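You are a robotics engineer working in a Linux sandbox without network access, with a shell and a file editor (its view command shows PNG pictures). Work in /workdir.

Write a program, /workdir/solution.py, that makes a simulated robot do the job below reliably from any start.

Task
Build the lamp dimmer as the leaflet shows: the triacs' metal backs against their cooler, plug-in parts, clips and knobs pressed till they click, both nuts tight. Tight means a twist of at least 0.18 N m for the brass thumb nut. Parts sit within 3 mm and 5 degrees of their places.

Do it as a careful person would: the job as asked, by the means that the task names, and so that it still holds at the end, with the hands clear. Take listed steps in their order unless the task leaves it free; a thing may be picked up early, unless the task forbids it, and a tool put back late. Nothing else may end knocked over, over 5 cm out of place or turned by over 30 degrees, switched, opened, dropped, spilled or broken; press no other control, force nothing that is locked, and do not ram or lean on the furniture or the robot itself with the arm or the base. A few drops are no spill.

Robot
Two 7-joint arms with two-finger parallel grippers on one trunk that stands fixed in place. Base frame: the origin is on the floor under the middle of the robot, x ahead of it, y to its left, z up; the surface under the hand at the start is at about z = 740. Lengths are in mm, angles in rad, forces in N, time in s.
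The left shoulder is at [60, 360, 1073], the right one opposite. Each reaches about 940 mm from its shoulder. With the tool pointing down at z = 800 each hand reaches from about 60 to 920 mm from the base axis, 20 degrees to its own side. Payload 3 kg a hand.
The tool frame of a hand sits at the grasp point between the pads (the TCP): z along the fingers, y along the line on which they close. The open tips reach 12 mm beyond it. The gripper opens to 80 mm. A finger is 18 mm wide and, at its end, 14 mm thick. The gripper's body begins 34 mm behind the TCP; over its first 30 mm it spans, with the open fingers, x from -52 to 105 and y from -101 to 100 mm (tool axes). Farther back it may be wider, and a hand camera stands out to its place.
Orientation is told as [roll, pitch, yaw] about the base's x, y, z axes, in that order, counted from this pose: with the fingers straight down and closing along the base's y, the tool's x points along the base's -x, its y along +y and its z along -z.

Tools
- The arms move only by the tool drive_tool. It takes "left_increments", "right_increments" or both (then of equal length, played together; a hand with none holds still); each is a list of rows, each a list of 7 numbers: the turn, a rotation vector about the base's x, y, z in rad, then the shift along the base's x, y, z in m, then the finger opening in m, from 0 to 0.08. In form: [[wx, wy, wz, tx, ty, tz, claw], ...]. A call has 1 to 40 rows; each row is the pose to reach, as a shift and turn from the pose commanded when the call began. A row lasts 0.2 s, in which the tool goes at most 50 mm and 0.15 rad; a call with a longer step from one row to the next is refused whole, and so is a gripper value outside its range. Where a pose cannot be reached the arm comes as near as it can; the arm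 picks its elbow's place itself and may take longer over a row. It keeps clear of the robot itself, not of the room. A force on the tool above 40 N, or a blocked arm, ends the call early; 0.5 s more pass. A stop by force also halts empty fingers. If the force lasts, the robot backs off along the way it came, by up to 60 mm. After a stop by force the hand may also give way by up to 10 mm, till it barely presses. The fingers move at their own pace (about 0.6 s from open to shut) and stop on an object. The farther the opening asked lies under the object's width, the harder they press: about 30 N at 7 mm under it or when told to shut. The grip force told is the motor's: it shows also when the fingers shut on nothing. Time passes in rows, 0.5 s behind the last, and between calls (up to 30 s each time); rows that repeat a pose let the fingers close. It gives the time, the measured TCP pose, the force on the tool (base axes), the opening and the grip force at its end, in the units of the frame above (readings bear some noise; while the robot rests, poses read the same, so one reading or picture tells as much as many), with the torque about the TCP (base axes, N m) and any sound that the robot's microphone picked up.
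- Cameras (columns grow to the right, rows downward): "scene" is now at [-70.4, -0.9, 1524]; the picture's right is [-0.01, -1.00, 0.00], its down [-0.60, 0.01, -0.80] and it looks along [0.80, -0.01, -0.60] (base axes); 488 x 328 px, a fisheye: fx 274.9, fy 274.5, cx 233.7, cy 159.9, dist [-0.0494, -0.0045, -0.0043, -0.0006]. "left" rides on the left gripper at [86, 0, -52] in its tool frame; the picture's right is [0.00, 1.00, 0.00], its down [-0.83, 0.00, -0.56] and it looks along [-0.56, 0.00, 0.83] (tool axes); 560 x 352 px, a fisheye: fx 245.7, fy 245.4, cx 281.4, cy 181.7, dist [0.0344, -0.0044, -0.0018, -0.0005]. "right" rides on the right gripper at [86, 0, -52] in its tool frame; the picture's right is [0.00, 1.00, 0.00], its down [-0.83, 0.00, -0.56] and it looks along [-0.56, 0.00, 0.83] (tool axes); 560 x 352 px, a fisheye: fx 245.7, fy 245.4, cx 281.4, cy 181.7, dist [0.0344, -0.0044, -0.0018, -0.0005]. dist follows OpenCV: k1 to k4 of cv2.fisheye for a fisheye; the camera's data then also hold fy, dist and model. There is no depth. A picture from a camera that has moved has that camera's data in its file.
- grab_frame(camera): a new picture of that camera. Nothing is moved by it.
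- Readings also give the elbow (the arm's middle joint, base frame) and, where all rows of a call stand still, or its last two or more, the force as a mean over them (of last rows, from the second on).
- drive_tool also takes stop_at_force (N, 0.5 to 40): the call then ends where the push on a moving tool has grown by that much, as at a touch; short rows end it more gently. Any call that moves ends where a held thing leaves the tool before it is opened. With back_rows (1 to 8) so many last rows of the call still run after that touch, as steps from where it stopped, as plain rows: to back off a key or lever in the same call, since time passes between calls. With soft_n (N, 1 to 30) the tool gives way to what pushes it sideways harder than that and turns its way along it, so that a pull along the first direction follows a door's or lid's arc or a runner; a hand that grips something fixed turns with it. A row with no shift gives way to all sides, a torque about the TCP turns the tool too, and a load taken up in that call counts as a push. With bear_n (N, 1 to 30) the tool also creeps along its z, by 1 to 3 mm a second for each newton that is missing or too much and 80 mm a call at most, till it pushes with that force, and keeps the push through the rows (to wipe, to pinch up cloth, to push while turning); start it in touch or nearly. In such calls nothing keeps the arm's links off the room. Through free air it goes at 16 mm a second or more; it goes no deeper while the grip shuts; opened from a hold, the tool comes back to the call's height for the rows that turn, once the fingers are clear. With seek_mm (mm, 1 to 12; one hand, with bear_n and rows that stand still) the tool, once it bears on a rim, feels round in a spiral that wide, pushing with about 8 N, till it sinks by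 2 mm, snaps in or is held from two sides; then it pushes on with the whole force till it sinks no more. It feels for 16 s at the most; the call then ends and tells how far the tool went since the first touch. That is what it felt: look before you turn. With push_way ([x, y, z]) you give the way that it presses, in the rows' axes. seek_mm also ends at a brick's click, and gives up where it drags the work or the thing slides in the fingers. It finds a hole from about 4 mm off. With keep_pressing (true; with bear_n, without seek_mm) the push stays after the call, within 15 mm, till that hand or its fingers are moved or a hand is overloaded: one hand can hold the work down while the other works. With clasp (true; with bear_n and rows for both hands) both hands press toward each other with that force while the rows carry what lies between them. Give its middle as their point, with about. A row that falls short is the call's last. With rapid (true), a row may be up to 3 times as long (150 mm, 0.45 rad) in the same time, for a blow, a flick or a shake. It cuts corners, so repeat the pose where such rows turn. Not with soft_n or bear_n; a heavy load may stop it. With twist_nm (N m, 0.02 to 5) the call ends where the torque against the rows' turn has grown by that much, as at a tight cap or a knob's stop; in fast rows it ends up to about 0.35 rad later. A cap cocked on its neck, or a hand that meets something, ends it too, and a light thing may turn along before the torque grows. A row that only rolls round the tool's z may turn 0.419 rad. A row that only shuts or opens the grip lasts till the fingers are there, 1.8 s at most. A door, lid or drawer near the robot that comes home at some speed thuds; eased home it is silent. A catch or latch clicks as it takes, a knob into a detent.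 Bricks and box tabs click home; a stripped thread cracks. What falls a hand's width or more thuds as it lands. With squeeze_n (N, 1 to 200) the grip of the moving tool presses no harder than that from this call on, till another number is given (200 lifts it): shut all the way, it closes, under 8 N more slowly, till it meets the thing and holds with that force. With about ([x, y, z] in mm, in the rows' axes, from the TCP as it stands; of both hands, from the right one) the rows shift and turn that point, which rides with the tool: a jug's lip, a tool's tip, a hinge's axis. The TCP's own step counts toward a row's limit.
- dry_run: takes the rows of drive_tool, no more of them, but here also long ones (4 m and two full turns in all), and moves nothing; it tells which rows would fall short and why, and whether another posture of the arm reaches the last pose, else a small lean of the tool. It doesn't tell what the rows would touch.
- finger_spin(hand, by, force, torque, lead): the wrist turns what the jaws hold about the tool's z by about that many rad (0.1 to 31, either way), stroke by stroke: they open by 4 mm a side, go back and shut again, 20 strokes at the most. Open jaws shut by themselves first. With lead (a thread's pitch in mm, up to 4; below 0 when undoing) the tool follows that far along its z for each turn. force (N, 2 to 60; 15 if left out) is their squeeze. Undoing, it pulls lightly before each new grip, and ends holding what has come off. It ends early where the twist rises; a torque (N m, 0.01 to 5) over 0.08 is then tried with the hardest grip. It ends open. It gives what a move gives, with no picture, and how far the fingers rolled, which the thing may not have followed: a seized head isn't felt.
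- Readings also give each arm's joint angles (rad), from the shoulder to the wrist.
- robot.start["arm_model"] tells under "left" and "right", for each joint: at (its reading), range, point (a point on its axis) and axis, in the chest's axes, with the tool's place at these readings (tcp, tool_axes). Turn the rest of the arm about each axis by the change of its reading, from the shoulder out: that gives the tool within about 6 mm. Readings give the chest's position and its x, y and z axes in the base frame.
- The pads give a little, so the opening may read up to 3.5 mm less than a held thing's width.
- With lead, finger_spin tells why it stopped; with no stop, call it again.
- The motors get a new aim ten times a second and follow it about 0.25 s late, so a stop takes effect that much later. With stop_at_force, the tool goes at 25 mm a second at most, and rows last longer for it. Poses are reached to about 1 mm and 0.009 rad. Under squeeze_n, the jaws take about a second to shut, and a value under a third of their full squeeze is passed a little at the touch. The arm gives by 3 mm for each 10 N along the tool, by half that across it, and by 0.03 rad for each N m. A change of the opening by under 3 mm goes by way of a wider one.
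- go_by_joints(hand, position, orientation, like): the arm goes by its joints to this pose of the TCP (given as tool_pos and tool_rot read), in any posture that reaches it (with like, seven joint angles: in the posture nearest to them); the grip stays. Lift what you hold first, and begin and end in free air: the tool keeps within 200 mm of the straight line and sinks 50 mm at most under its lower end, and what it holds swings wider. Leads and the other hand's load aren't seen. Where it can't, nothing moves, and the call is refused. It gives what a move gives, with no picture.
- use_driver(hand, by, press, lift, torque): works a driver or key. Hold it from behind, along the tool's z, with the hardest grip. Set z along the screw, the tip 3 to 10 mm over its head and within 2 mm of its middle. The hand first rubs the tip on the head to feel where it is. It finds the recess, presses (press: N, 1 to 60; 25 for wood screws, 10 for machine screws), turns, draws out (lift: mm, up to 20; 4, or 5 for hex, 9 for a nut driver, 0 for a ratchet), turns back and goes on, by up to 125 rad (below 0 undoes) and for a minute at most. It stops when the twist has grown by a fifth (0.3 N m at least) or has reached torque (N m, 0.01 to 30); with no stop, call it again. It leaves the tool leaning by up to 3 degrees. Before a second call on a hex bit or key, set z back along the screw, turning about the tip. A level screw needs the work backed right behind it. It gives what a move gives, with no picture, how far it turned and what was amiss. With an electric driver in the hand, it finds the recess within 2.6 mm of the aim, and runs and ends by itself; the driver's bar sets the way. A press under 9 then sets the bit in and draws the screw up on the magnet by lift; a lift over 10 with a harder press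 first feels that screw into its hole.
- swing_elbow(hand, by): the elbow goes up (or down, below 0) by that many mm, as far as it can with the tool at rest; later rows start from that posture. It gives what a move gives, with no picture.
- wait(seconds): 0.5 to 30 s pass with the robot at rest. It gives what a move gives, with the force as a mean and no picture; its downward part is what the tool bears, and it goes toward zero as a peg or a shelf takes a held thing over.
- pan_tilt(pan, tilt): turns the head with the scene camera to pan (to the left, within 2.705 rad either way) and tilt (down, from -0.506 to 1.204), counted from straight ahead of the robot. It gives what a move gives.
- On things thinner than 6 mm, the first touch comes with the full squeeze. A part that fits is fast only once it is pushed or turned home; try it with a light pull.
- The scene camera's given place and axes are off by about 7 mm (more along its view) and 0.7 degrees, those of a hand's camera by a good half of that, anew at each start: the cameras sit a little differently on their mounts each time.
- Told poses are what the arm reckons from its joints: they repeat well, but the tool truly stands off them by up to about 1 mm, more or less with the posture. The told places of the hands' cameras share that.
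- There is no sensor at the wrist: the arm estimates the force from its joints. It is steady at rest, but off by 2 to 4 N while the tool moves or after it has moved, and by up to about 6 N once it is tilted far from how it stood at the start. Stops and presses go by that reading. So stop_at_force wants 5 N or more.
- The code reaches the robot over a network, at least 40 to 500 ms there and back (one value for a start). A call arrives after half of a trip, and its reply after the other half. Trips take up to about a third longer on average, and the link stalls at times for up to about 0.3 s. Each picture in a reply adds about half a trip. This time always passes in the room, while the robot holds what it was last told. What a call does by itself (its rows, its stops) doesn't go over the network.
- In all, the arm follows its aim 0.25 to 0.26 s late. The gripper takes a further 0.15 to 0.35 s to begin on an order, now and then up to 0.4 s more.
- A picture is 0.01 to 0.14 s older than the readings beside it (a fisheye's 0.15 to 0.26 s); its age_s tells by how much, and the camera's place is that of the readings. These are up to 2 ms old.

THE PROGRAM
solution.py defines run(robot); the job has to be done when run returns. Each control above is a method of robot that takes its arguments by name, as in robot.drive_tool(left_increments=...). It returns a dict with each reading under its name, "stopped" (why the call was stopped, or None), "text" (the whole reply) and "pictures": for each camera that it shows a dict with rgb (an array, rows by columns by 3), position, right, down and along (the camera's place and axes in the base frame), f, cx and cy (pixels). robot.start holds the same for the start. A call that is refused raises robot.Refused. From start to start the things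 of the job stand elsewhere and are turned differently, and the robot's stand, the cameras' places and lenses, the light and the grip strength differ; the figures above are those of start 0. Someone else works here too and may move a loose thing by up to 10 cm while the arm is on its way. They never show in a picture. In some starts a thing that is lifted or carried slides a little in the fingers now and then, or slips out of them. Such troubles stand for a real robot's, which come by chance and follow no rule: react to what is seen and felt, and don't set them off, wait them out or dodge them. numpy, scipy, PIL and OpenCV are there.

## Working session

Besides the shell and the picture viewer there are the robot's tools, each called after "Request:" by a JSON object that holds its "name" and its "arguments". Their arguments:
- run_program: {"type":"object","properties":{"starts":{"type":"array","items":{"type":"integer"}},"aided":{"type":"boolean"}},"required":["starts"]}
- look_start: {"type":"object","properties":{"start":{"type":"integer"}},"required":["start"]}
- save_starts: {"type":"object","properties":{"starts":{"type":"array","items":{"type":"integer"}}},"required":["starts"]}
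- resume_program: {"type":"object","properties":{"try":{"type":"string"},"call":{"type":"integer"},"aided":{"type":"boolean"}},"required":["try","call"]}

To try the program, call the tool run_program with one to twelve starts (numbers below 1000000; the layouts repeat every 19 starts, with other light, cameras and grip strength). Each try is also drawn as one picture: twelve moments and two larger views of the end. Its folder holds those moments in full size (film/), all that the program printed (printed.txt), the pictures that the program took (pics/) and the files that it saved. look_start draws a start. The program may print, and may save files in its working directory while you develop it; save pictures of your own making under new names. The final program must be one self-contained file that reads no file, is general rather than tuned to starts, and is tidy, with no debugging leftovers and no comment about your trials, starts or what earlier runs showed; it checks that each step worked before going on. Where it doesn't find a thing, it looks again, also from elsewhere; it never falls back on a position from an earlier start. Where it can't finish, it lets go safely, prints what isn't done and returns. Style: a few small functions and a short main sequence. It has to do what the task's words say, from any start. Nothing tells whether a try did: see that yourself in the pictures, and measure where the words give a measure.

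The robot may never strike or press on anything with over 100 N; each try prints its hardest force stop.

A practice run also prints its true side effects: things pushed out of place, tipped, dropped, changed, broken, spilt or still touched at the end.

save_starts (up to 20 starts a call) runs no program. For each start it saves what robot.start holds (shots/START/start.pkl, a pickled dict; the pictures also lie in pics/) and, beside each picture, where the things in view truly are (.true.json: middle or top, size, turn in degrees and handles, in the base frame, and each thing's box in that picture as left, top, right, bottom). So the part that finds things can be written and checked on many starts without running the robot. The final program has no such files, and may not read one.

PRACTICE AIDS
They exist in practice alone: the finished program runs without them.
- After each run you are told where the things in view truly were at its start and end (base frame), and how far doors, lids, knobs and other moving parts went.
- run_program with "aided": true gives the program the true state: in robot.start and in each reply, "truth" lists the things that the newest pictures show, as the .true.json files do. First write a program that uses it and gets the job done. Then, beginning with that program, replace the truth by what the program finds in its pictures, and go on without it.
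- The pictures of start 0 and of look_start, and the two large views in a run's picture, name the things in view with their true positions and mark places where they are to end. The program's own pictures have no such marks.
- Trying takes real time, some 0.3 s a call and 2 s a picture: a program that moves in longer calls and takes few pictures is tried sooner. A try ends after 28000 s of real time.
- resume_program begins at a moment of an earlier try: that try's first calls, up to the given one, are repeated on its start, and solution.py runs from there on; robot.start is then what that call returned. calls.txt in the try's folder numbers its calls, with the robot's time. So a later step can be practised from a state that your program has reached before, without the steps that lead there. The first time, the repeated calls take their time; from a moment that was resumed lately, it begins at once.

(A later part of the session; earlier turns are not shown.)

```bash
cd /workdir; cat src/g_grips.py
```

```text
# ---------------------------------------------------------------- choosing grips

def across(axis, middle, size, turned=np.eye(4), cost=0.):
    """A block of a part that the fingers can take across one of its axes."""
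    T = {'x': turn('z', -90), 'y': np.eye(4), 'z': turn('x', 90)}[axis]
    return shift(*middle) @ turned @ T, np.abs(T[:3, :3].T @ size), cost


HOLDS = dict(
    board=[across('y', (0, -11, 4.6), (60, 10.3, 9))]
    + [hold for s in BOTH for hold in (across('x', (58 * s, -4, 4.6), (12.3, 27, 9)),
                                       across('y', (22 * s, 26, 7), (21, 9.2, 14)))],
    cover=[across('y', (0, 5, 88), (66, 12, 10)), across('x', (0, 5, 81), (67, 12, 24), cost=2)],
    cooler=[across('y', (0, 0, 23), (20, 24, 16)), across('x', (0, 2, 23), (19.5, 20, 16), cost=.5),
            across('z', (0, -10.5, 25), (90, 3, 20))]
    + [hold for s in BOTH for hold in (
        across('x', (42 * s, 1.5, 7), (8, 21, 14)), across('y', (40 * s, 0, 23), (12, 24, 16)),
        across('y', (42 * s, 1.5, 7), (8, 21, 14)), across('x', (39.6 * s, 2, 23), (12.8, 20, 16)))],
    triac=[across(axis, (0, 0, 10.5), (16, 5, 21)) for axis in 'xy'],
    clip=[across(axis, (0, 0, 20.3), (14, 5.3, 10)) for axis in 'xy']
    + [across(axis, (0, 0, 7), (14, 13.6, 14), cost=3) for axis in 'xy'],
    choke=[across('x', (0, 0, 16), (11, 21, 21)), across('y', (0, 0, 1.6), (15, 28, 3)),
           across('z', (0, 0, 14.2), (11, 9, 28.6), cost=5)]
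    + [across('y', (0, 0, 16), (10, 25, 7), turn('x', a)) for a in range(-45, 46, 15)],
    fuse=[across(axis, (0, 0, 9), (24, 10, 18)) for axis in 'xyz'],
    capacitor=[across(axis, (0, 0, 9.5), (26, 10, 19)) for axis in 'xyz'],
    nut=[across('y', (0, 0, 10), (7, 26, 10))],
    knob=[across('y', (0, 0, 8.5), (7, 23, 17))])


@functools.lru_cache(maxsize=None)
def grips(kind):
    """The ways to hold a kind of part: the tool's poses in its frame, the widths, and how poor each hold is."""
    rows = []
    for H, (a, width, b), extra in HOLDS[kind.name]:
        face = np.stack(np.meshgrid(np.arange(.5 - a / 2, a / 2), 0, np.arange(.5 - b / 2, b / 2)), -1).reshape(-1, 3)
        flips = (0, 180) if kind.folds == 1 or H[2, 1] > .9 else (0,)
        for angle in range(0, 360, 10):
            T = H @ turn('y', angle)
            (x, _, z), weight = apply(turn('y', -angle), face).T, apply(inv(T), kind.mark[None])[0]
            for aside in np.arange(-int(x.max() / 4), int(x.max() / 4) + 1) * 4.:
                under = np.abs(x - aside) < 8.3
                for depth in (3.4, 5, 7, 9, 12, 16):
                    tips = z[under].min() + depth
                    touch = np.c_[x, z][under & (z < tips - 1) & (z > tips - 17)]
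                    if len(touch) > 20 and tips < z.max() + 9:
                        lever = norm(np.r_[touch.mean(0), 0] - weight[[0, 2, 1]]) / np.sqrt(kind.shape.radius)
                        cost = extra + 4 / norm(touch.std(0)) + 40 / len(touch) + .3 * lever
                        cost += abs(aside - touch[:, 0].mean()) / 12
                        tool = T @ shift(aside, 0, tips - 12.1)
                        rows += [(tool @ turn('z', flip), round(width), cost) for flip in flips]
    G, width, cost = (np.array(column) for column in zip(*rows))
    paths = G[:, None] @ [shift(z=-back) for back in (-.8, 10)]
    free = clearance(paths, width + 3, [Thing(kind.shape, np.eye(4))]) > .6
    return G[free], width[free], cost[free]


def clearance(paths, openings, things, limit=5.):
    """The least gap between the things and the hand along each path of tool poses."""
    gap = np.full(len(paths), float(limit))
    for opening, step in itertools.product(np.unique(openings), range(paths.shape[1])):
        rows = np.flatnonzero((openings == opening) & (gap > -1))
        if len(rows):
            gap[rows] = np.minimum(gap[rows], gaps(hand(int(opening)), paths[rows, step], things, limit))
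    return gap


def tilt(tools):
    return np.degrees(np.arccos(np.clip(-tools[..., 2, 2], -1, 1)))


class Grip:
    """An arm, the pose of its tool in the part's frame, the part's width there, and where the tool is to go."""

    def __init__(self, arm, G, width, cost=0., tool=None, number=None, opening=None):
        self.arm, self.G, self.width, self.cost, self.tool, self.number = arm, G, width, cost, tool, number
        self.opening = opening or width + 8

    def changed(self, **values):
        return Grip(**{**vars(self), **values})

    @property
    def seat(self):
        return self.tool @ inv(self.G)


def options(cell, part, T, lifts, most_tilt, favoured=(), least_gap=1.):
    """The grips with which the arms can come to a part at a pose, and lift it from there; best first."""
    G, width, cost = grips(part.kind)
    number, things = np.tile(np.arange(len(G)), part.kind.folds), cell.things(part)
    G, width = (part.kind.same[:, None] @ G).reshape(-1, 4, 4), width[number]
    tools = T @ G
    cost = cost[number] + (tilt(tools) / 40) ** 2 + .3 * RANDOM.random(len(G))
    cost[tilt(tools) > most_tilt] = np.inf
    cost[apply(tools, hand(20).corners)[..., 2].min(1) < cell.kit[2, 3] - 7.5] = np.inf
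    for failed in cell.failed_grips:
        cost += 3 * ((apart(tools, failed)[0] < 10) & (np.abs(tools[:, :3, 1] @ failed[:3, 1]) > .95))
    rows = np.argsort(cost - 3 * np.isin(number, favoured))[:min(np.isfinite(cost).sum(), 1400)]
    paths = np.concatenate([tools[rows, None] @ [shift(z=-back) for back in (0, 12, 30, 60)],
                            [shift(z=up) for up in lifts] @ tools[rows, None]], 1)
    gap = clearance(paths, width[rows] + 4, things, 6)
    rows, paths, gap = (values[gap > least_gap] for values in (rows, paths, gap))
    roomy = clearance(paths, width[rows] + 9, things, 2) >= np.minimum(gap, 2)
    cost[rows] += np.where(gap > 1, 4 / np.maximum(gap, 1), 8 - 4 * gap) - .6 * roomy
    found = []
    for arm in cell.arms if len(rows) else []:
        q, strain = arm.solve(tools[rows])
        strain += arm.solve(shift(z=max(lifts)) @ tools[rows], q)[1] + arm.solve(tools[rows] @ shift(z=-60), q)[1]
        strain[gaps(LINK, arm.links(q), things, 12).reshape(len(q), -1).min(1) < 12] = np.inf
        found += [Grip(arm, G[k], width[k], cost[k] + more / 6, tools[k], number[k], width[k] + 4 + 5 * wide)
                  for k, more, wide in zip(rows, strain, roomy) if np.isfinite(more)]
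    return sorted(found, key=lambda grip: grip.cost)


def pick_options(cell, part, favoured=(), least_gap=1.):
    return options(cell, part, part.T, (30, 70), 55, favoured, least_gap)


def seat_options(cell, part, seat):
    """All grips from which an arm can seat the part, each with the tool's best pose at the seat."""
    found = options(cell, part, seat, (10, 22, part.kind.entry + 35), 2 if part.shape is NUT else 45)
    best = {(grip.arm, grip.number): grip for grip in found[::-1]}
    return [grip.changed(G=same @ grip.G) for grip in best.values() for same in part.kind.same]


def between_hands(pairs):
    """For pairs of grips: the least gap when either hand opens and backs off while the other holds the part."""
    gap, backs = np.full(len(pairs), 6.), [shift(z=-back) for back in (0, 18, 45)]
    for order in pairs, [pair[::-1] for pair in pairs]:
        paths = np.array([inv(holding.G) @ leaving.G for holding, leaving in order])[:, None] @ backs
        held, opened = np.array([(holding.width, leaving.width + 8) for holding, leaving in order]).T
        for width in np.unique(held):
            rows = np.flatnonzero((held == width) & (gap > 0))
            holder = Thing(hand(int(width)), np.eye(4))
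            gap[rows] = np.minimum(gap[rows], clearance(paths[rows], opened[rows], [holder], 6))
    return gap


def pairings(firsts, seconds, worst=np.inf):
    """The pairs of grips in which one hand can take the part from the other, with their costs; best first."""
    if not firsts or not seconds:
        return []
    a, b = (np.array([[*grip.G[:3, 2], grip.cost, grip.arm.sign] for grip in each]) for each in (firsts, seconds))
    facing = a[:, :3] @ b[:, :3].T
    cost = a[:, 3, None] + b[:, 3] + 2 + 3 * np.clip(facing + .5, 0, 1)
    cost[(facing > -.1) | (a[:, 4, None] == b[:, 4])] = np.inf
    rows, found = np.flatnonzero(cost + 1 < worst), []
    rows = rows[np.argsort(cost.ravel()[rows] + 1.2 * np.log(RANDOM.random(len(rows))))][:12000]
    for chunk in np.split(rows, range(1000, len(rows), 1000)) if len(rows) else []:
        pairs = [(firsts[row // len(seconds)], seconds[row % len(seconds)]) for row in chunk]
        found += [(total + 8 / gap - 1, *pair)
                  for total, gap, pair in zip(cost.ravel()[chunk], between_hands(pairs), pairs) if gap > 1.5]
        if len(found) > 150:
            break
    return sorted((pairing for pairing in found if pairing[0] < worst), key=lambda pairing: pairing[0])


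def meeting(cell, part, first, second):
    """The part's pose at which both arms can hold it, with their joint angles, or None.

    It lies low over the mat, and if possible beside the base, from where nothing falls off the table."""
    left, right = (grip.G[:3, 2] for grip in sorted((first, second), key=lambda grip: -grip.arm.sign))
    y = unit(right - left)
    x = unit(np.cross(y, -(left + right) + [.001, .002, .003]))
    level = inv(pose(part.shape.middle, np.c_[x, y, np.cross(x, y)]))
    turns = np.array([turn('z', yaw) @ turn('x', roll) @ turn('y', pitch) @ level
                      for yaw in (-35, 0, 35) for roll in (-20, 0, 20) for pitch in range(0, 360, 30)])
    places = np.array([(x, y, z) for x, y in ((-190, -30), (190, -30), (0, -115)) for z in (140., 210.)])
    poses = np.vstack([pose(place) @ turns for place in apply(cell.kit, places)])
    cost = places[:, 2] / 70 - places[:, 1] / 30 + norm(apply(cell.kit, places) - part.middle) / 500
    cost, angles = np.repeat(cost, len(turns)), []
    for grip in first, second:
        q, strain = grip.arm.solve(poses @ grip.G)
        backed_off, more = grip.arm.solve(poses @ grip.G @ shift(z=-70), q)
        cost += strain + more + tilt(poses @ grip.G) / 45
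        angles.append(np.stack([q, backed_off], 1))
    for k in np.argsort(cost)[:min(np.isfinite(cost).sum(), 120)]:
        (a, b), (qa, qb) = (first.arm, second.arm), (q[k] for q in angles)
        things = cell.things(part)
        if min(a.room(qa, things + [Thing(LINK, T) for T in b.links(qb[:1])], load=False).min(),
               b.room(qb, things + [Thing(LINK, T) for T in a.links(qa[:1])], load=False).min()) >= 20:
            return poses[k], qa[0], qb[0]


def plan(cell, part, places):
    """The firm grip that takes a part and the grip that seats it, which may be the other hand's; or None."""
    best = {(place.arm, place.number): place for place in places}
    picks = [pick for pick in pick_options(cell, part, [place.number for place in places])
             if grips(part.kind)[2][pick.number] < 7]
    direct = [(pick.cost + best[pick.arm, pick.number].cost, pick, best[pick.arm, pick.number])
              for pick in picks if (pick.arm, pick.number) in best]
    cost, pick, place = min(direct, key=lambda choice: choice[0], default=(np.inf, None, None))
    for _, first, second in pairings(picks[:600], [] if part.kind.large else places, cost - 2)[:60:4]:
        if meeting(cell, part, first, second):
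            return first, second
    return pick and (pick, place.changed(G=pick.G))


# ---------------------------------------------------------------- choosing free places

@functools.lru_cache(maxsize=None)
def hand_room(radius):
    """The space that a hand needs to take a part of some size."""
    return Shape([drum(0, 0, 2 * radius, 3, 45, 'hand', faint=True),
                  drum(0, 0, min(5 * radius, 210), 45, 150, 'hand', faint=True)], 50)


def lowest(part, T):
    return apply(T, part.shape.corners)[..., 2].min(-1)


def freedom(cell, part, poses):
    """A mark for how much room a hand would have round the part at each pose."""
    feet = np.array([shift(*(T @ shift(*part.shape.middle))[:2, 3], lowest(part, T)) for T in poses])
    rings = sum(gaps(hand_room(round(part.shape.radius) + more), feet, cell.things(part), 1) > 0
                for more in (0, 5, 10, 16, 22))
    return rings + gaps(part.shape, poses, [other for other in cell.loose if other is not part], 60) / 30


def free_place(cell, arm, shunned=()):
    """The tool's pose at which the held part hangs just over a free place, far from some shunned things."""
    part, things, large = arm.held, cell.obstacles(arm), arm.held.kind.large
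    lie = upright(part.T) if large else part.T if tilt(arm.T) < 35 else DOWN @ arm.grip
    lie = pose(axes=lie[:3, :3]) @ shift(*-part.shape.middle)
    xs = range(-450, 451, 25) if part.shape is COVER else range(-340, 341, 20)
    ys = range(-110, 141, 25) if part.shape is COVER else range(-132, 116, 19)
    spots = apply(cell.kit, np.array([(x, y, 0.) for x in xs for y in ys] * 2))
    poses = np.array([shift(*spot) @ turn('z', RANDOM.uniform(-1, 1) * (50 if large else 100)) @ lie for spot in spots])
    poses[:, 2, 3] += cell.kit[2, 3] - lowest(part, poses)
    reach = np.max([norm(spots - each.pivots[0]) for each in ([arm] if large else cell.arms)], 0)
    cost = norm(spots - part.middle) / 400 + reach / 140 - freedom(cell, part, poses)
    cost -= gaps(part.shape, poses, shunned, 170) / 20
    cost += 8 * (gaps(part.shape, shift(z=2) @ poses, things, 1) < 0)
    for each in [] if large else cell.arms:
        cost += 6 * np.isinf(each.solve(np.array([shift(*spot) @ shift(z=110) @ DOWN for spot in spots]))[1])
    cost[apply(inv(cell.kit) @ poses, part.shape.corners)[..., 1].min(1) < -195] = np.inf
    poses = shift(z=18 if large else 8) @ poses
    q, strain = arm.solve(poses @ inv(arm.grip))
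    cost = np.where(arm.room(q, things, 3) >= 2, cost + strain / 2, np.inf)
    if np.isinf(cost.min()):
        raise Trouble(f'no place to put the {part.kind.name} down')
    return poses[cost.argmin()] @ inv(arm.grip)


def fingertips(point):
    """Poses of the tool, turned and leaning in all ways, in which the shut fingertips are at a point."""
    return np.array([shift(*point) @ turn('z', yaw) @ turn('y', lean) @ DOWN @ shift(z=-12.1)
                     for yaw in range(0, 360, 15) for lean in (0, -12, 12, -25, 25)])


def touches(cell, part, tools, step=np.eye(4)):
    """The arms and those of the poses to which the shut fingers can come down and then make a step; best first."""
    ways = [np.eye(4) + (step - np.eye(4)) * share for share in np.linspace(0, 1, int(norm(step[:3, 3]) / 10) + 2)]
    ways += [shift(z=up) @ way for up in (15, 50) for way in (ways[0], step)]
    gap, found = clearance(np.array(ways) @ tools[:, None], np.zeros(len(tools)), cell.things(part)), []
    tools, gap = tools[gap > 1], gap[gap > 1]
    for arm in cell.arms if len(tools) else []:
        q, strain = arm.solve(tools)
        strain += arm.solve(step @ tools, q)[1] + arm.solve(shift(z=50) @ tools, q)[1]
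        cost = strain / 6 + tilt(tools) / 12 + 3 / gap
        found += [(cost[k], arm, tools[k]) for k in np.flatnonzero(np.isfinite(cost))]
    return [touch[1:] for touch in sorted(found, key=lambda touch: touch[0])]


def top_of(part):
    """The point of a part's upper side that lies over its coloured body."""
    above = part.mark + [0, 0, 100]
    return above - [0, 0, min(cast([part], above, np.array([[0., 0, -1]]))[0][0], 100)]


def beside(part, way, height):
    """Poses of the tool in which the shut fingertips stand close behind a part, to push it along a way."""
    points = apply(part.T, part.shape.wire) - part.mark
    points = points[(np.abs(np.cross(points, way)[:, 2]) < 16) & (points[:, 2] + part.mark[2] > height - 2)]
    tools = fingertips([*(part.mark + way * (points @ way).min(initial=0))[:2], height])
    tools[:, :3, 3] -= way * (np.abs(way @ tools[:, :3, :2]) @ [9, 14] + 3.5)[:, None]
    return tools[gaps(hand(0), tools, [part]) > 2]


def ways_out(cell, part):
    """Arms, poses of their tools and steps with which the fingertips can push a part; to roomy places first."""
    steps = np.array([turn('z', way) @ shift(far) @ turn('z', -way)
                      for way in range(0, 360, 20) for far in (8, 15, 30, 50, 80)])
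    paths = np.eye(4) + (steps[:, None] - np.eye(4)) * np.linspace(0, 1, 9)[:, None, None]
    poses = (shift(z=3) @ paths @ part.T).reshape(-1, 4, 4)
    gap = gaps(part.shape, poses, cell.things(part), 1).reshape(len(steps), -1)
    scrape = np.clip(np.minimum(gap[:, 0], 0) - gap.min(1), 0, None)
    gain = freedom(cell, part, steps @ part.T) - scrape + 2 * RANDOM.random(len(steps))
    x, y, _ = apply(inv(cell.kit) @ steps, part.middle[None])[:, 0].T
    good = (y > min(y.mean() - 5, -175)) & (np.abs(x) < 480) & (scrape < 4)
    heights = np.arange(lowest(part, part.T) + 2, apply(part.T, part.shape.corners)[:, 2].max() - 2, 2.5)
    for step in steps[good][np.argsort(-gain[good])]:
        found = (touch for height in heights
                 for touch in touches(cell, part, beside(part, unit(step[:3, 3]), height), step))
        yield from ((*touch, step) for touch in itertools.islice(found, 1))


def pick_cost(cell, part, T, *gone):
    """What the best grip would cost if the part lay at a pose and some neighbours were gone."""
    imagined = copy.copy(cell)
    imagined.loose = [other for other in cell.loose if other not in (part, *gone)]
    return min((grip.cost for grip in pick_options(imagined, Part(part.kind, T))), default=20)
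```

```bash
cd /workdir; cat src/b_shapes.py; cat src/d_kinds.py
```

```text
# ---------------------------------------------------------------- what things look like
# Each material's red, green and blue where the mat is 1, 1, 1, and how far it strays from them in
# brightness, in red against blue and in green (a triangular root of the covariance of the logarithms).

TINTS = dict(
    unknown=(.6, .6, .6, .8, 0, .3, 0, 0, .2),
    glass=(.6, .6, .6, .8, 0, .3, 0, 0, .2),
    pin=(.6, .6, .6, .8, 0, .3, 0, 0, .2),
    metal=(.62, .61, .60, .31, .016, .063, -.030, -.021, .041),
    mat=(.95, .95, .95, .17, .000, .021, .000, .000, .013),
    table=(.48, .65, .84, .18, -.002, .038, -.000, -.003, .014),
    pink=(.80, .53, .57, .43, -.018, .029, .004, -.009, .018),
    grey=(.50, .51, .54, .46, -.005, .029, -.002, .003, .015),
    dark=(.12, .13, .13, .45, -.119, .259, -.010, .032, .045),
    slate=(.28, .26, .27, .36, -.006, .066, .005, -.020, .026),
    black=(.18, .19, .19, .40, -.000, .048, -.003, .003, .021),
    blue=(.34, .41, .54, .39, .005, .050, -.001, .002, .016),
    green=(.28, .52, .37, .26, .017, .041, -.027, -.032, .033),
    white=(1.17, 1.14, 1.12, .26, -.015, .024, -.006, .003, .013),
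    line=(1.05, .94, .57, .17, -.052, .105, -.018, .036, .015),
    yellow=(.89, .76, .33, .41, -.096, .140, -.038, .055, .017),
    red=(.85, .33, .30, .38, -.045, .100, .011, -.033, .018),
    brass=(1.02, .84, .45, .42, -.001, .094, -.006, .010, .019),
    coil=(.79, .62, .24, .32, -.075, .107, -.017, .033, .031),
    pad=(.23, .22, .23, .19, -.003, .034, .000, .000, .017),
    hand=(.76, .77, .80, .21, -.002, .027, -.000, -.000, .013))
COLOUR = {name: k for k, name in enumerate(TINTS)}
TINT, SPREAD = np.split(np.array(list(TINTS.values()), np.float32), [3], 1)
BOTH = (-1, 1)

# The kit's frame lies on the mat under the base: x along the base, y to its back, z up.
KIT = Shape(
    [box(0, 0, 759, 298.6, -8, -.1, 'dark', faint=True), box(0, 0, 759, 298.6, -.1, 0, 'mat'),
     box(0, 0, 210.8, 141, 0, 11.8, 'grey')]
    + [solid for s in BOTH for solid in (box(0, 144.6 * s, 752, 3, -1, .02, 'line', faint=True),
                                         box(374.5 * s, 0, 3, 292, -1, .02, 'line', faint=True))]
    + [solid for s in BOTH for solid in (drum(85 * s, 0, 8.6, 12, 76.6, 'metal'),
                                         drum(85 * s, 0, 6, 76.6, 87.7, 'metal'),
                                         box(0, 61 * s, 100, 2, 12, 16, 'grey', faint=True))]
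    + [solid for s in BOTH for t in BOTH for solid in (box(109.5 * s, 64.7 * t, 6, 25.6, 0, 7, 'grey'),
                                                       box(99.7 * s, 74.5 * t, 25.6, 6, 0, 7, 'grey'))]
    + [drum(x, y, 7.7, 12, 20, 'grey') for x, y in ((-70, -48), (70, -48), (-70, 48), (70, 48), (0, -27), (0, 8))], 3)
HOLDERS = [Shape([solid], 3) for solid in (
    [box(x, -115, 26, 15.2, 0, 13.5, 'pink') for x in (160, 205)]
    + [box(x, -51.5, 14, 22, 0, 10, 'pink') for x in (263, 347)]
    + [box(x, -112, 16, 33.4, 0, 10.5, 'pink') for x in (-160, -210)]
    + [box(x, -115, 38, 15.4, 0, 10.5, 'pink') for x in (-270, -330)]
    + [box(-300, -58, 30.8, 15.8, 0, 10.5, 'pink')]
    + [box(x, -55, 15.4, 7.3, 0, 15.5, 'grey') for x in (160, 205)]
    + [drum(x, -115, 5, 0, 9, 'grey', faint=True) for x in (265, 325)]
    + [drum(x, -52, 4.5, 0, 6.5, 'grey', faint=True) for x in (-160, -220)]
    + [box(x, 70, 8, 100, 0, 10, 'grey') for x in (192, 328)])]
TABLE = Shape([box(0, 180, 1200, 760, -60, -8, 'table', faint=True)], 500)
WALL = Shape([box(810, 0, 400, 3000, -200, 1200, 'unknown', faint=True)], 500)
LEAFLET = Shape([Solid([(x, y, z) for x in (-210, 210) for y, z in ((0, 0), (101.6, 279), (200, 0))], 'unknown')], 8)

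# The parts' frames lie as the kit's does once they are built in; z is 0 where they rest.
BOARD = Shape(
    [box(0, 0, 189.8, 119.8, -1.6, 0, 'green'), box(0, -43, 24.2, 10.3, 0, 9.1, 'white')]
    + [solid for s in BOTH for solid in (
        box(21 * s, -11, 31.8, 10.3, 0, 9.1, 'white'), box(58 * s, -4, 12.3, 27.2, 0, 9.1, 'white'),
        box(22 * s, 26, 21.2, 9.2, 0, 14, 'white'), box(76 * s, 46, 21.6, 13.6, 0, 14.5, 'green'),
        drum(40 * s, -43, 17.8, 0, 17.5, 'metal'), drum(40 * s, -43, 6, 17.5, 73, 'metal'),
        drum(84.8 * s, 0, 13.8, 0, .1, 'brass'), drum(42 * s, 43.6, 8.5, 0, .1, 'brass'))], 3)
# Points over the face of the thin plate keep the fingers from being planned through it.
BOARD.wire = np.vstack([BOARD.wire, [(x, y, -.8) for x in range(-88, 89, 8) for y in range(-56, 57, 8)]])
TRIAC = Shape([box(0, 0, 15.6, 4.6, 0, 20.9, 'slate'), box(0, 2.3, 13.3, .2, .3, 20.6, 'metal')]
              + [box(x, 0, 1.2, .8, -12, 0, 'pin') for x in (-5.4, 0, 5.4)])
COOLER = Shape(
    [box(0, -10.5, 91.5, 2.7, 14.6, 35, 'black')]
    + [box(x * s, 1.5, 1.5, 21, 14.6, 31, 'black') for x in (3, 9, 34) for s in BOTH]
    + [solid for s in BOTH for solid in (box(41.9 * s, 1.5, 7.7, 21, 0, 31, 'black'),
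                                         drum(42 * s, 2, 3.6, -7.5, 0, 'pin'))], 2)
CLIP = Shape([box(0, 0, 13.5, 5.3, 15.3, 25, 'blue'), box(0, 0, 14, 11.7, 13.8, 15.3, 'blue')]
             + [Solid([(x, y * s, z) for x in (-7, 7) for y, z in ((4.4, 14.3), (5.9, 14.3), (5.5, 0), (7, 0))], 'blue')
                for s in BOTH])
CHOKE = Shape([box(0, 0, 14.9, 27.7, 0, 3.2, 'black')]
              + [drum(0, 0, d, -x, x, colour).moved(shift(z=16.1) @ turn('y', 90))
                 for d, x, colour in ((24, 5, 'coil'), (10.7, 5.1, 'unknown'))]
              + [box(0, 9 * s, 1.6, 1.6, -7.8, 0, 'pin') for s in BOTH])
CAPACITOR = Shape([box(0, 0, 25.8, 9.7, 0, 18.6, 'yellow')]
                  + [box(11.25 * s, 0, 1.6, 1.6, -7.8, 0, 'pin') for s in BOTH])
FUSE = Shape([box(0, 0, 23.4, 9.6, 0, 17.6, 'red')] + [box(7.5 * s, 0, 1.6, 1.6, -7.8, 0, 'pin') for s in BOTH])
COVER = Shape([box(0, 0, 205, 135, 0, 67.8, 'glass'), box(0, 5, 67, 11.7, 83, 92.7, 'black')]
              + [solid for s in BOTH for solid in (box(30 * s, 5, 7, 11.7, 68, 83, 'black'),
                                                   box(40 * s, -22, 30, 8.2, 67.7, 67.9, 'white'))], 3)
COVER_WALLS = Shape([box(0, 0, 205, 135, 0, 66, 'unknown')], 500)  # what spoils a view through the cover
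NUT = Shape([drum(0, 0, 25.6, 5.5, 15, 'brass'), drum(0, 0, 14, 0, 5.5, 'brass'), drum(0, 0, 6.7, -.1, 15.1, 'dark')])
KNOB = Shape([drum(0, 0, 22.4, 0, 16.5, 'black'), drum(0, 0, 17.2, 16.5, 16.9, 'white')])

# The hand in its tool frame; a finger's frame lies on the face of its pad.
TIP = [(x * s, z) for s in BOTH for x, z in ((8.8, -5.2), (8.8, 9.1), (5.7, 12.1))]
FINGER = [Solid([(x, y, z) for x, z in TIP for y in (0, 9.2)], 'pad'),
          Solid([(x, y, z) for x, z in TIP for y in (9.2, 14)], 'hand', faint=True),
          Solid([(9.5 * s, y, z) for s in BOTH for y, z in ((6, -5.2), (15, -5.2), (16, -22), (26, -22))],
                'hand', faint=True),
          box(0, 18, 21, 17, -34, -22, 'hand', faint=True)]
PALM = [Solid([(x * s, 101 * t, z) for s in BOTH for t in BOTH for x, z in ((18, -34), (21, -60), (31, -112))],
              'hand', faint=True),
        box(-38, 0, 28, 32, -83, -43, 'hand', faint=True), box(87.5, 0, 35, 28, -85, -48, 'hand', faint=True),
        box(50, 0, 60, 28, -105, -78, 'hand', faint=True), box(0, 0, 150, 150, -168, -112, 'hand', faint=True),
        box(0, 0, 100, 100, -290, -168, 'hand', faint=True)]
LINK = Shape([Solid(directions(20) * 78, 'hand', faint=True)], 40)


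@functools.lru_cache(maxsize=None)
def hand(width):
    """The whole hand at an opening."""
    return Shape([solid.moved(turn('z', side) @ shift(y=width / 2)) for side in (0, 180) for solid in FINGER] + PALM, 1)


# ---------------------------------------------------------------- the kinds of parts

class Kind:
    """A kind of part.

    It is looked for by a colour, at some heights over the mat, leaning by up to tilt; folds turns about z
    leave it the same. Its seats lie in the board's frame; entry is how far over a seat it first touches."""

    def __init__(self, name, shape, colour, heights, tilt, folds, seats, entry, clicks=False):
        self.name, self.shape, self.colour, self.heights = name, shape, COLOUR[colour], heights
        self.folds, self.entry, self.clicks, self.large = folds, entry, clicks, shape.radius > 60
        self.fastened = clicks or shape is NUT
        self.seats = [shift(seats[0] * side, *seats[1:]) for side in (BOTH if seats[0] else (1,))]
        self.same = np.array([turn('z', 360 * k / folds) for k in range(folds)])
        marks = np.vstack([s.corners for s in shape.solids if s.colour == colour][:1 if colour == 'green' else None])
        self.mark = (marks.min(0) + marks.max(0)) / 2
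        self.reach = np.sqrt(np.sort(np.ptp(marks, axis=0))[1:].prod()) / 3.5
        step = 8 if self.large else 20
        ups = np.vstack([[0, 0, 1], directions(41000 // step ** 2)])
        ups = np.array([frame(up) for up in ups[ups[:, 2] >= np.cos(np.radians(tilt))]])
        spins = [turn('z', angle) for angle in range(0, 360 // folds, step)]
        self.turns = (ups[:, None] @ spins).reshape(-1, 4, 4) @ shift(*-self.mark)


# In the order of the leaflet.
KINDS = {kind.name: kind for kind in (
    Kind('board', BOARD, 'green', (8, 45), 50, 1, (0, 0, 0), 68),
    Kind('triac', TRIAC, 'slate', (-2, 26), 180, 1, (22, 26, 14), 12, clicks=True),
    Kind('cooler', COOLER, 'black', (8, 26), 180, 1, (0, 41.3, 0), 21),
    Kind('clip', CLIP, 'blue', (-2, 8), 180, 2, (22, 27.7, 22.4), 13, clicks=True),
    Kind('choke', CHOKE, 'coil', (-2, 8, 17), 180, 2, (58, -4, 9.9), 8, clicks=True),
    Kind('fuse', FUSE, 'red', (-2, 8, 17), 180, 2, (0, -43, 9.4), 8, clicks=True),
    Kind('capacitor', CAPACITOR, 'yellow', (-2, 8, 17), 180, 2, (21, -11, 9.8), 8, clicks=True),
    Kind('cover', COVER, 'black', (86, 130, 175), 30, 1, (0, 0, -9.8), 83),
    Kind('nut', NUT, 'brass', (-2, 8), 180, 18, (85, 0, 57.4), 9),
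    Kind('knob', KNOB, 'black', (-2, 8), 180, 18, (40, -43, 60.2), 13, clicks=True))}


class Part(Thing):
    """A part of the dimmer, with how well the pictures agreed with its pose."""

    def __init__(self, kind, T):
        super().__init__(kind.shape, T)
        self.kind, self.pressed, self.score, self.colour_fit, self.edge_fit = kind, False, 0, 0, 0

    @property
    def mark(self):
        return apply(self.T, self.kind.mark[None])[0]

    @property
    def fit(self):
        return self.edge_fit + self.colour_fit / 8

    @property
    def is_there(self):
        return self.edge_fit > .22 and self.colour_fit > .4 and self.fit > .5


class Ground:
    """The heights of the fixed things, to tell how well a pose rests on them."""

    def __init__(self, kit):
        grid = lattice(np.arange(-600., 600, 2), np.arange(-300., 500, 2), 200.).reshape(-1, 3) + [1, 1, 0]
        things = [Thing(shape, np.eye(4)) for shape in (KIT, *HOLDERS)]
        depth = cast(things, grid, np.tile([0., 0, -1], (len(grid), 1)))[0]
        height = np.maximum(200 - depth, -8).reshape(600, 400)
        self.low, self.high = cv2.erode(height, np.ones((4, 4))), cv2.dilate(height, np.ones((5, 5)))
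        self.kit, self.back = kit, inv(kit)

    def prior(self, shape):
        """A cost for poses that sink into the ground or hang over it; pins may stick in foam."""
        points = shape.wire[::len(shape.wire) // 120 + 1]

        def cost(poses):
            x, y, z = np.moveaxis(apply(self.back @ poses, points), -1, 0)
            cell = np.clip(x / 2 + 300, 0, 599).astype(int), np.clip(y / 2 + 150, 0, 399).astype(int)
            sunk = (np.minimum(self.low[cell], np.where(points[:, 2] < -1.7, 0, 99)) - z).max(1)
            hung = (z - self.high[cell]).min(1)
            return -min(shape.radius, 25) * (np.clip(sunk - .7, 0, 20) * 3 + np.clip(hung - 1.2, 0, 4) * 1.5)
        return cost


CUBE = np.array([pose(axes=axes) for axes in Rotation.create_group('O').as_matrix()])


def settle(kind, poses, patches, views, things, prior, *leeway):
    """Lays the first few different poses exactly on the edges; returns them as parts, best first."""
    reaches = (14, 10, 7, 5, 3, 2, 2) if kind.large else (6, 4, 3, 2, 2) if kind.shape is COOLER else (3, 2, 2)
    parts = []
    for _ in range(3):
        if len(poses):
            T, evidence = measure(Thing(kind.shape, poses[0]), views, things, *leeway, reaches=reaches)
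            poses = poses[apart(poses[:, None] @ kind.same, poses[0])[1].min(1) > 15]
            part, (gain, area) = Part(kind, T), fitness(kind.shape, patches, T[None])[:, 0]
            part.score = gain + prior(T[None])[0]
            part.colour_fit, part.edge_fit = gain / (area + 20), evidence.sum() / (len(evidence) + 10)
            parts.append(part)
    parts.sort(key=lambda part: -part.score * (part.edge_fit if kind.large else 1))
    return parts[:1] + [part for part in parts if apart(part.T @ kind.same, parts[0].T)[1].min() > 25]


def track(part, views, things, mm=1., degrees=2., axes=np.eye(4)):
    """The part where the views show it: likely within the spreads of where it was, but maybe several times as far."""
    patches = [Patch(view, part.middle, part.shape.radius + 8 * np.max(mm) + 4, things) for view in views]
    centre, spread = pose(part.middle, axes[:3, :3]), spreads(mm, degrees)

    def prior(poses):
        change = inv(centre) @ poses @ inv(part.T) @ centre
        step = np.c_[change[:, :3, 3], Rotation.from_matrix(change[:, :3, :3]).as_rotvec()]
        return -1.5 * part.shape.radius * np.log1p((step / spread) ** 2 / 2).sum(1)

    same = settle(part.kind, part.T[None], patches, views, things, prior, mm, np.divide(degrees, 2), axes)[0]
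    if part.kind.large:
        return same
    widest = np.max(mm), np.max(degrees)
    steps = RANDOM.normal(size=(800, 6)) * spread ** 2 / spreads(*widest) * np.linspace(0, 6, 800)[:, None]
    poses, _ = climb(part.shape, patches, centre @ nudge(steps) @ inv(centre) @ part.T, *widest, prior, 5, 14)
    moved = settle(part.kind, poses, patches, views, things, prior, mm, np.divide(degrees, 2), axes)[0]
    return moved if moved.score > same.score and moved.edge_fit > .8 * same.edge_fit else same


def scan(kind, place, views, things, prior):
    """Rough poses, in any turn, of a part whose coloured body lies near a place; also their scores and the patches."""
    radius = norm(kind.shape.corners - kind.mark).max() + kind.reach + 6
    patches = [Patch(view, place, radius, things) for view in views]
    degrees, rounds = (5, 24) if kind.large else (12, 12)
    poses, scores = climb(kind.shape, patches, shift(*place) @ kind.turns, kind.reach * .6, degrees, prior, 8, rounds)
    return poses, scores, patches


def discover(guess, views, things, prior):
    """The likely poses of a part that lies near a guess, in any turn, as parts."""
    kind, large = guess.kind, guess.kind.large
    poses, _, patches = scan(kind, guess.mark, views, things, prior)
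    flips = shift(*kind.mark) @ (np.array([turn('z', 0), turn('z', 180)]) if large else CUBE) @ shift(*-kind.mark)
    starts = [poses, poses[0] @ flips, guess.T @ flips, shift(*Part(kind, poses[0]).mark) @ kind.turns]
    poses, _ = climb(kind.shape, patches, np.vstack(starts), kind.reach * .3, 4 if large else 9, prior, 14, 20)
    return settle(kind, poses, patches, views, things, prior)


def warm_places(kinds, views, things, kit, levels):
    """Places where the kinds' colours show in all views and nothing known explains them."""
    xs, ys = np.arange(-560., 560, 3), np.arange(-200., 290, 3)
    planes = {z: apply(kit, lattice(xs, ys, z)) for kind in kinds for z in kind.heights + levels}
    heat, weights = {(kind, z): 0 for kind in kinds for z in kind.heights + levels}, dict.fromkeys(planes, .05)
    for view in views:
        grid = np.stack(np.meshgrid(*(np.arange(0., size, 2) for size in view.rgb.shape[1::-1])), -1)
        _, depth, gain = gains(view, view.rays(grid), things)
        for z, points in planes.items():
            where, far = (view.project(points) / 2).astype(np.float32), norm(points - view.eye)
            in_sight = cv2.remap(depth.reshape(grid.shape[:2]), where, None, cv2.INTER_NEAREST) > far - 25
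            weight = in_sight * (250 / far) ** 3
            weights[z] = weights[z] + weight
            for kind in (kind for kind in kinds if (kind, z) in heat):
                warmth = np.maximum(gain[:, kind.colour], -.5).reshape(grid.shape[:2])
                heat[kind, z] += weight * cv2.remap(warmth, where, None, cv2.INTER_LINEAR)
    sky = points.reshape(-1, 3) + [0, 0, 400 - z]
    roof = 400 - cast(things, sky, np.tile([0., 0, -1], (len(sky), 1)))[0].reshape(len(xs), len(ys))
    for kind in kinds:
        for heights in [[z] for z in kind.heights] if kind.large else [kind.heights + levels]:
            maps = np.array([cv2.GaussianBlur(heat[kind, z] / weights[z], None, kind.reach / 4)
                             * (roof < z + 5) * (z in kind.heights or roof > 11) for z in heights])
            top, reach = maps.max(0), 2 * int(kind.reach / 2) + 3
            peaks = np.argwhere((top == cv2.dilate(top, np.ones((reach, reach)))) & (top > .1))
            for i, j in sorted(peaks, key=lambda peak: -top[tuple(peak)])[:2 * len(kind.seats) + 8]:
                yield kind, planes[heights[maps[:, i, j].argmax()]][i, j]


def best_views(views, place, things, count):
    """The nearest views in which nothing known hides a place."""
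    def hidden(view):
        return cast(things + view.hands, view.eye, unit(place - view.eye)[None])[0][0] < norm(place - view.eye) - 15
    return sorted((view for view in views if view.shows(view.project(place), 15) and not hidden(view)),
                  key=lambda view: norm(place - view.eye))[:count]


def spot(wanted, views, things, ground, levels=(), ruled_out=()):
    """Finds parts of the wanted kinds, which are listed once for each part; on the kit also at more levels."""
    guesses, found, wanted = [], [], list(wanted)
    for kind, place in warm_places(list(dict.fromkeys(wanted)), views, things, ground.kit, levels):
        near = best_views(views, place, things, 5)
        if near:
            poses, score, _ = scan(kind, place, near, things, ground.prior(kind.shape))
            guesses.append((score[0], Part(kind, poses[0]), near))
    doubtful = []

    def take(part):
        false = [other for other in ruled_out if other.kind is part.kind]
        if part.kind in wanted and not overlaps(part, found + things + false):
            wanted.remove(part.kind)
            found.append(part)

    for score, part, near in sorted(guesses, key=lambda guess: -guess[0]):
        on_table = abs(apply(ground.back, part.middle[None])[0, 0]) < 590 - .6 * part.shape.radius
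        if part.kind in wanted and score > 100 and on_table and not overlaps(part, found):
            part = discover(part, near, things + found, ground.prior(part.shape))[0]
            if part.is_there and part.edge_fit > .38:
                take(part)
            elif part.is_there:
                doubtful.append(part)
    for part in sorted(doubtful, key=lambda part: -part.edge_fit):
        take(part)
    return found


def overlaps(part, others):
    """Whether a pose is taken by another part, or is that of a picture on the leaflet."""
    parts = [other for other in others if isinstance(other, Part) and other.shape is not COVER]
    leaflet = [other for other in others if other.shape is LEAFLET]
    return (any(norm(part.middle - other.middle) < 10 for other in parts)
            or gaps(part.shape, part.T[None], parts)[0] < -3
            or gaps(part.shape, part.T[None], leaflet)[0] < (-12 if part.kind.large else 4))
```

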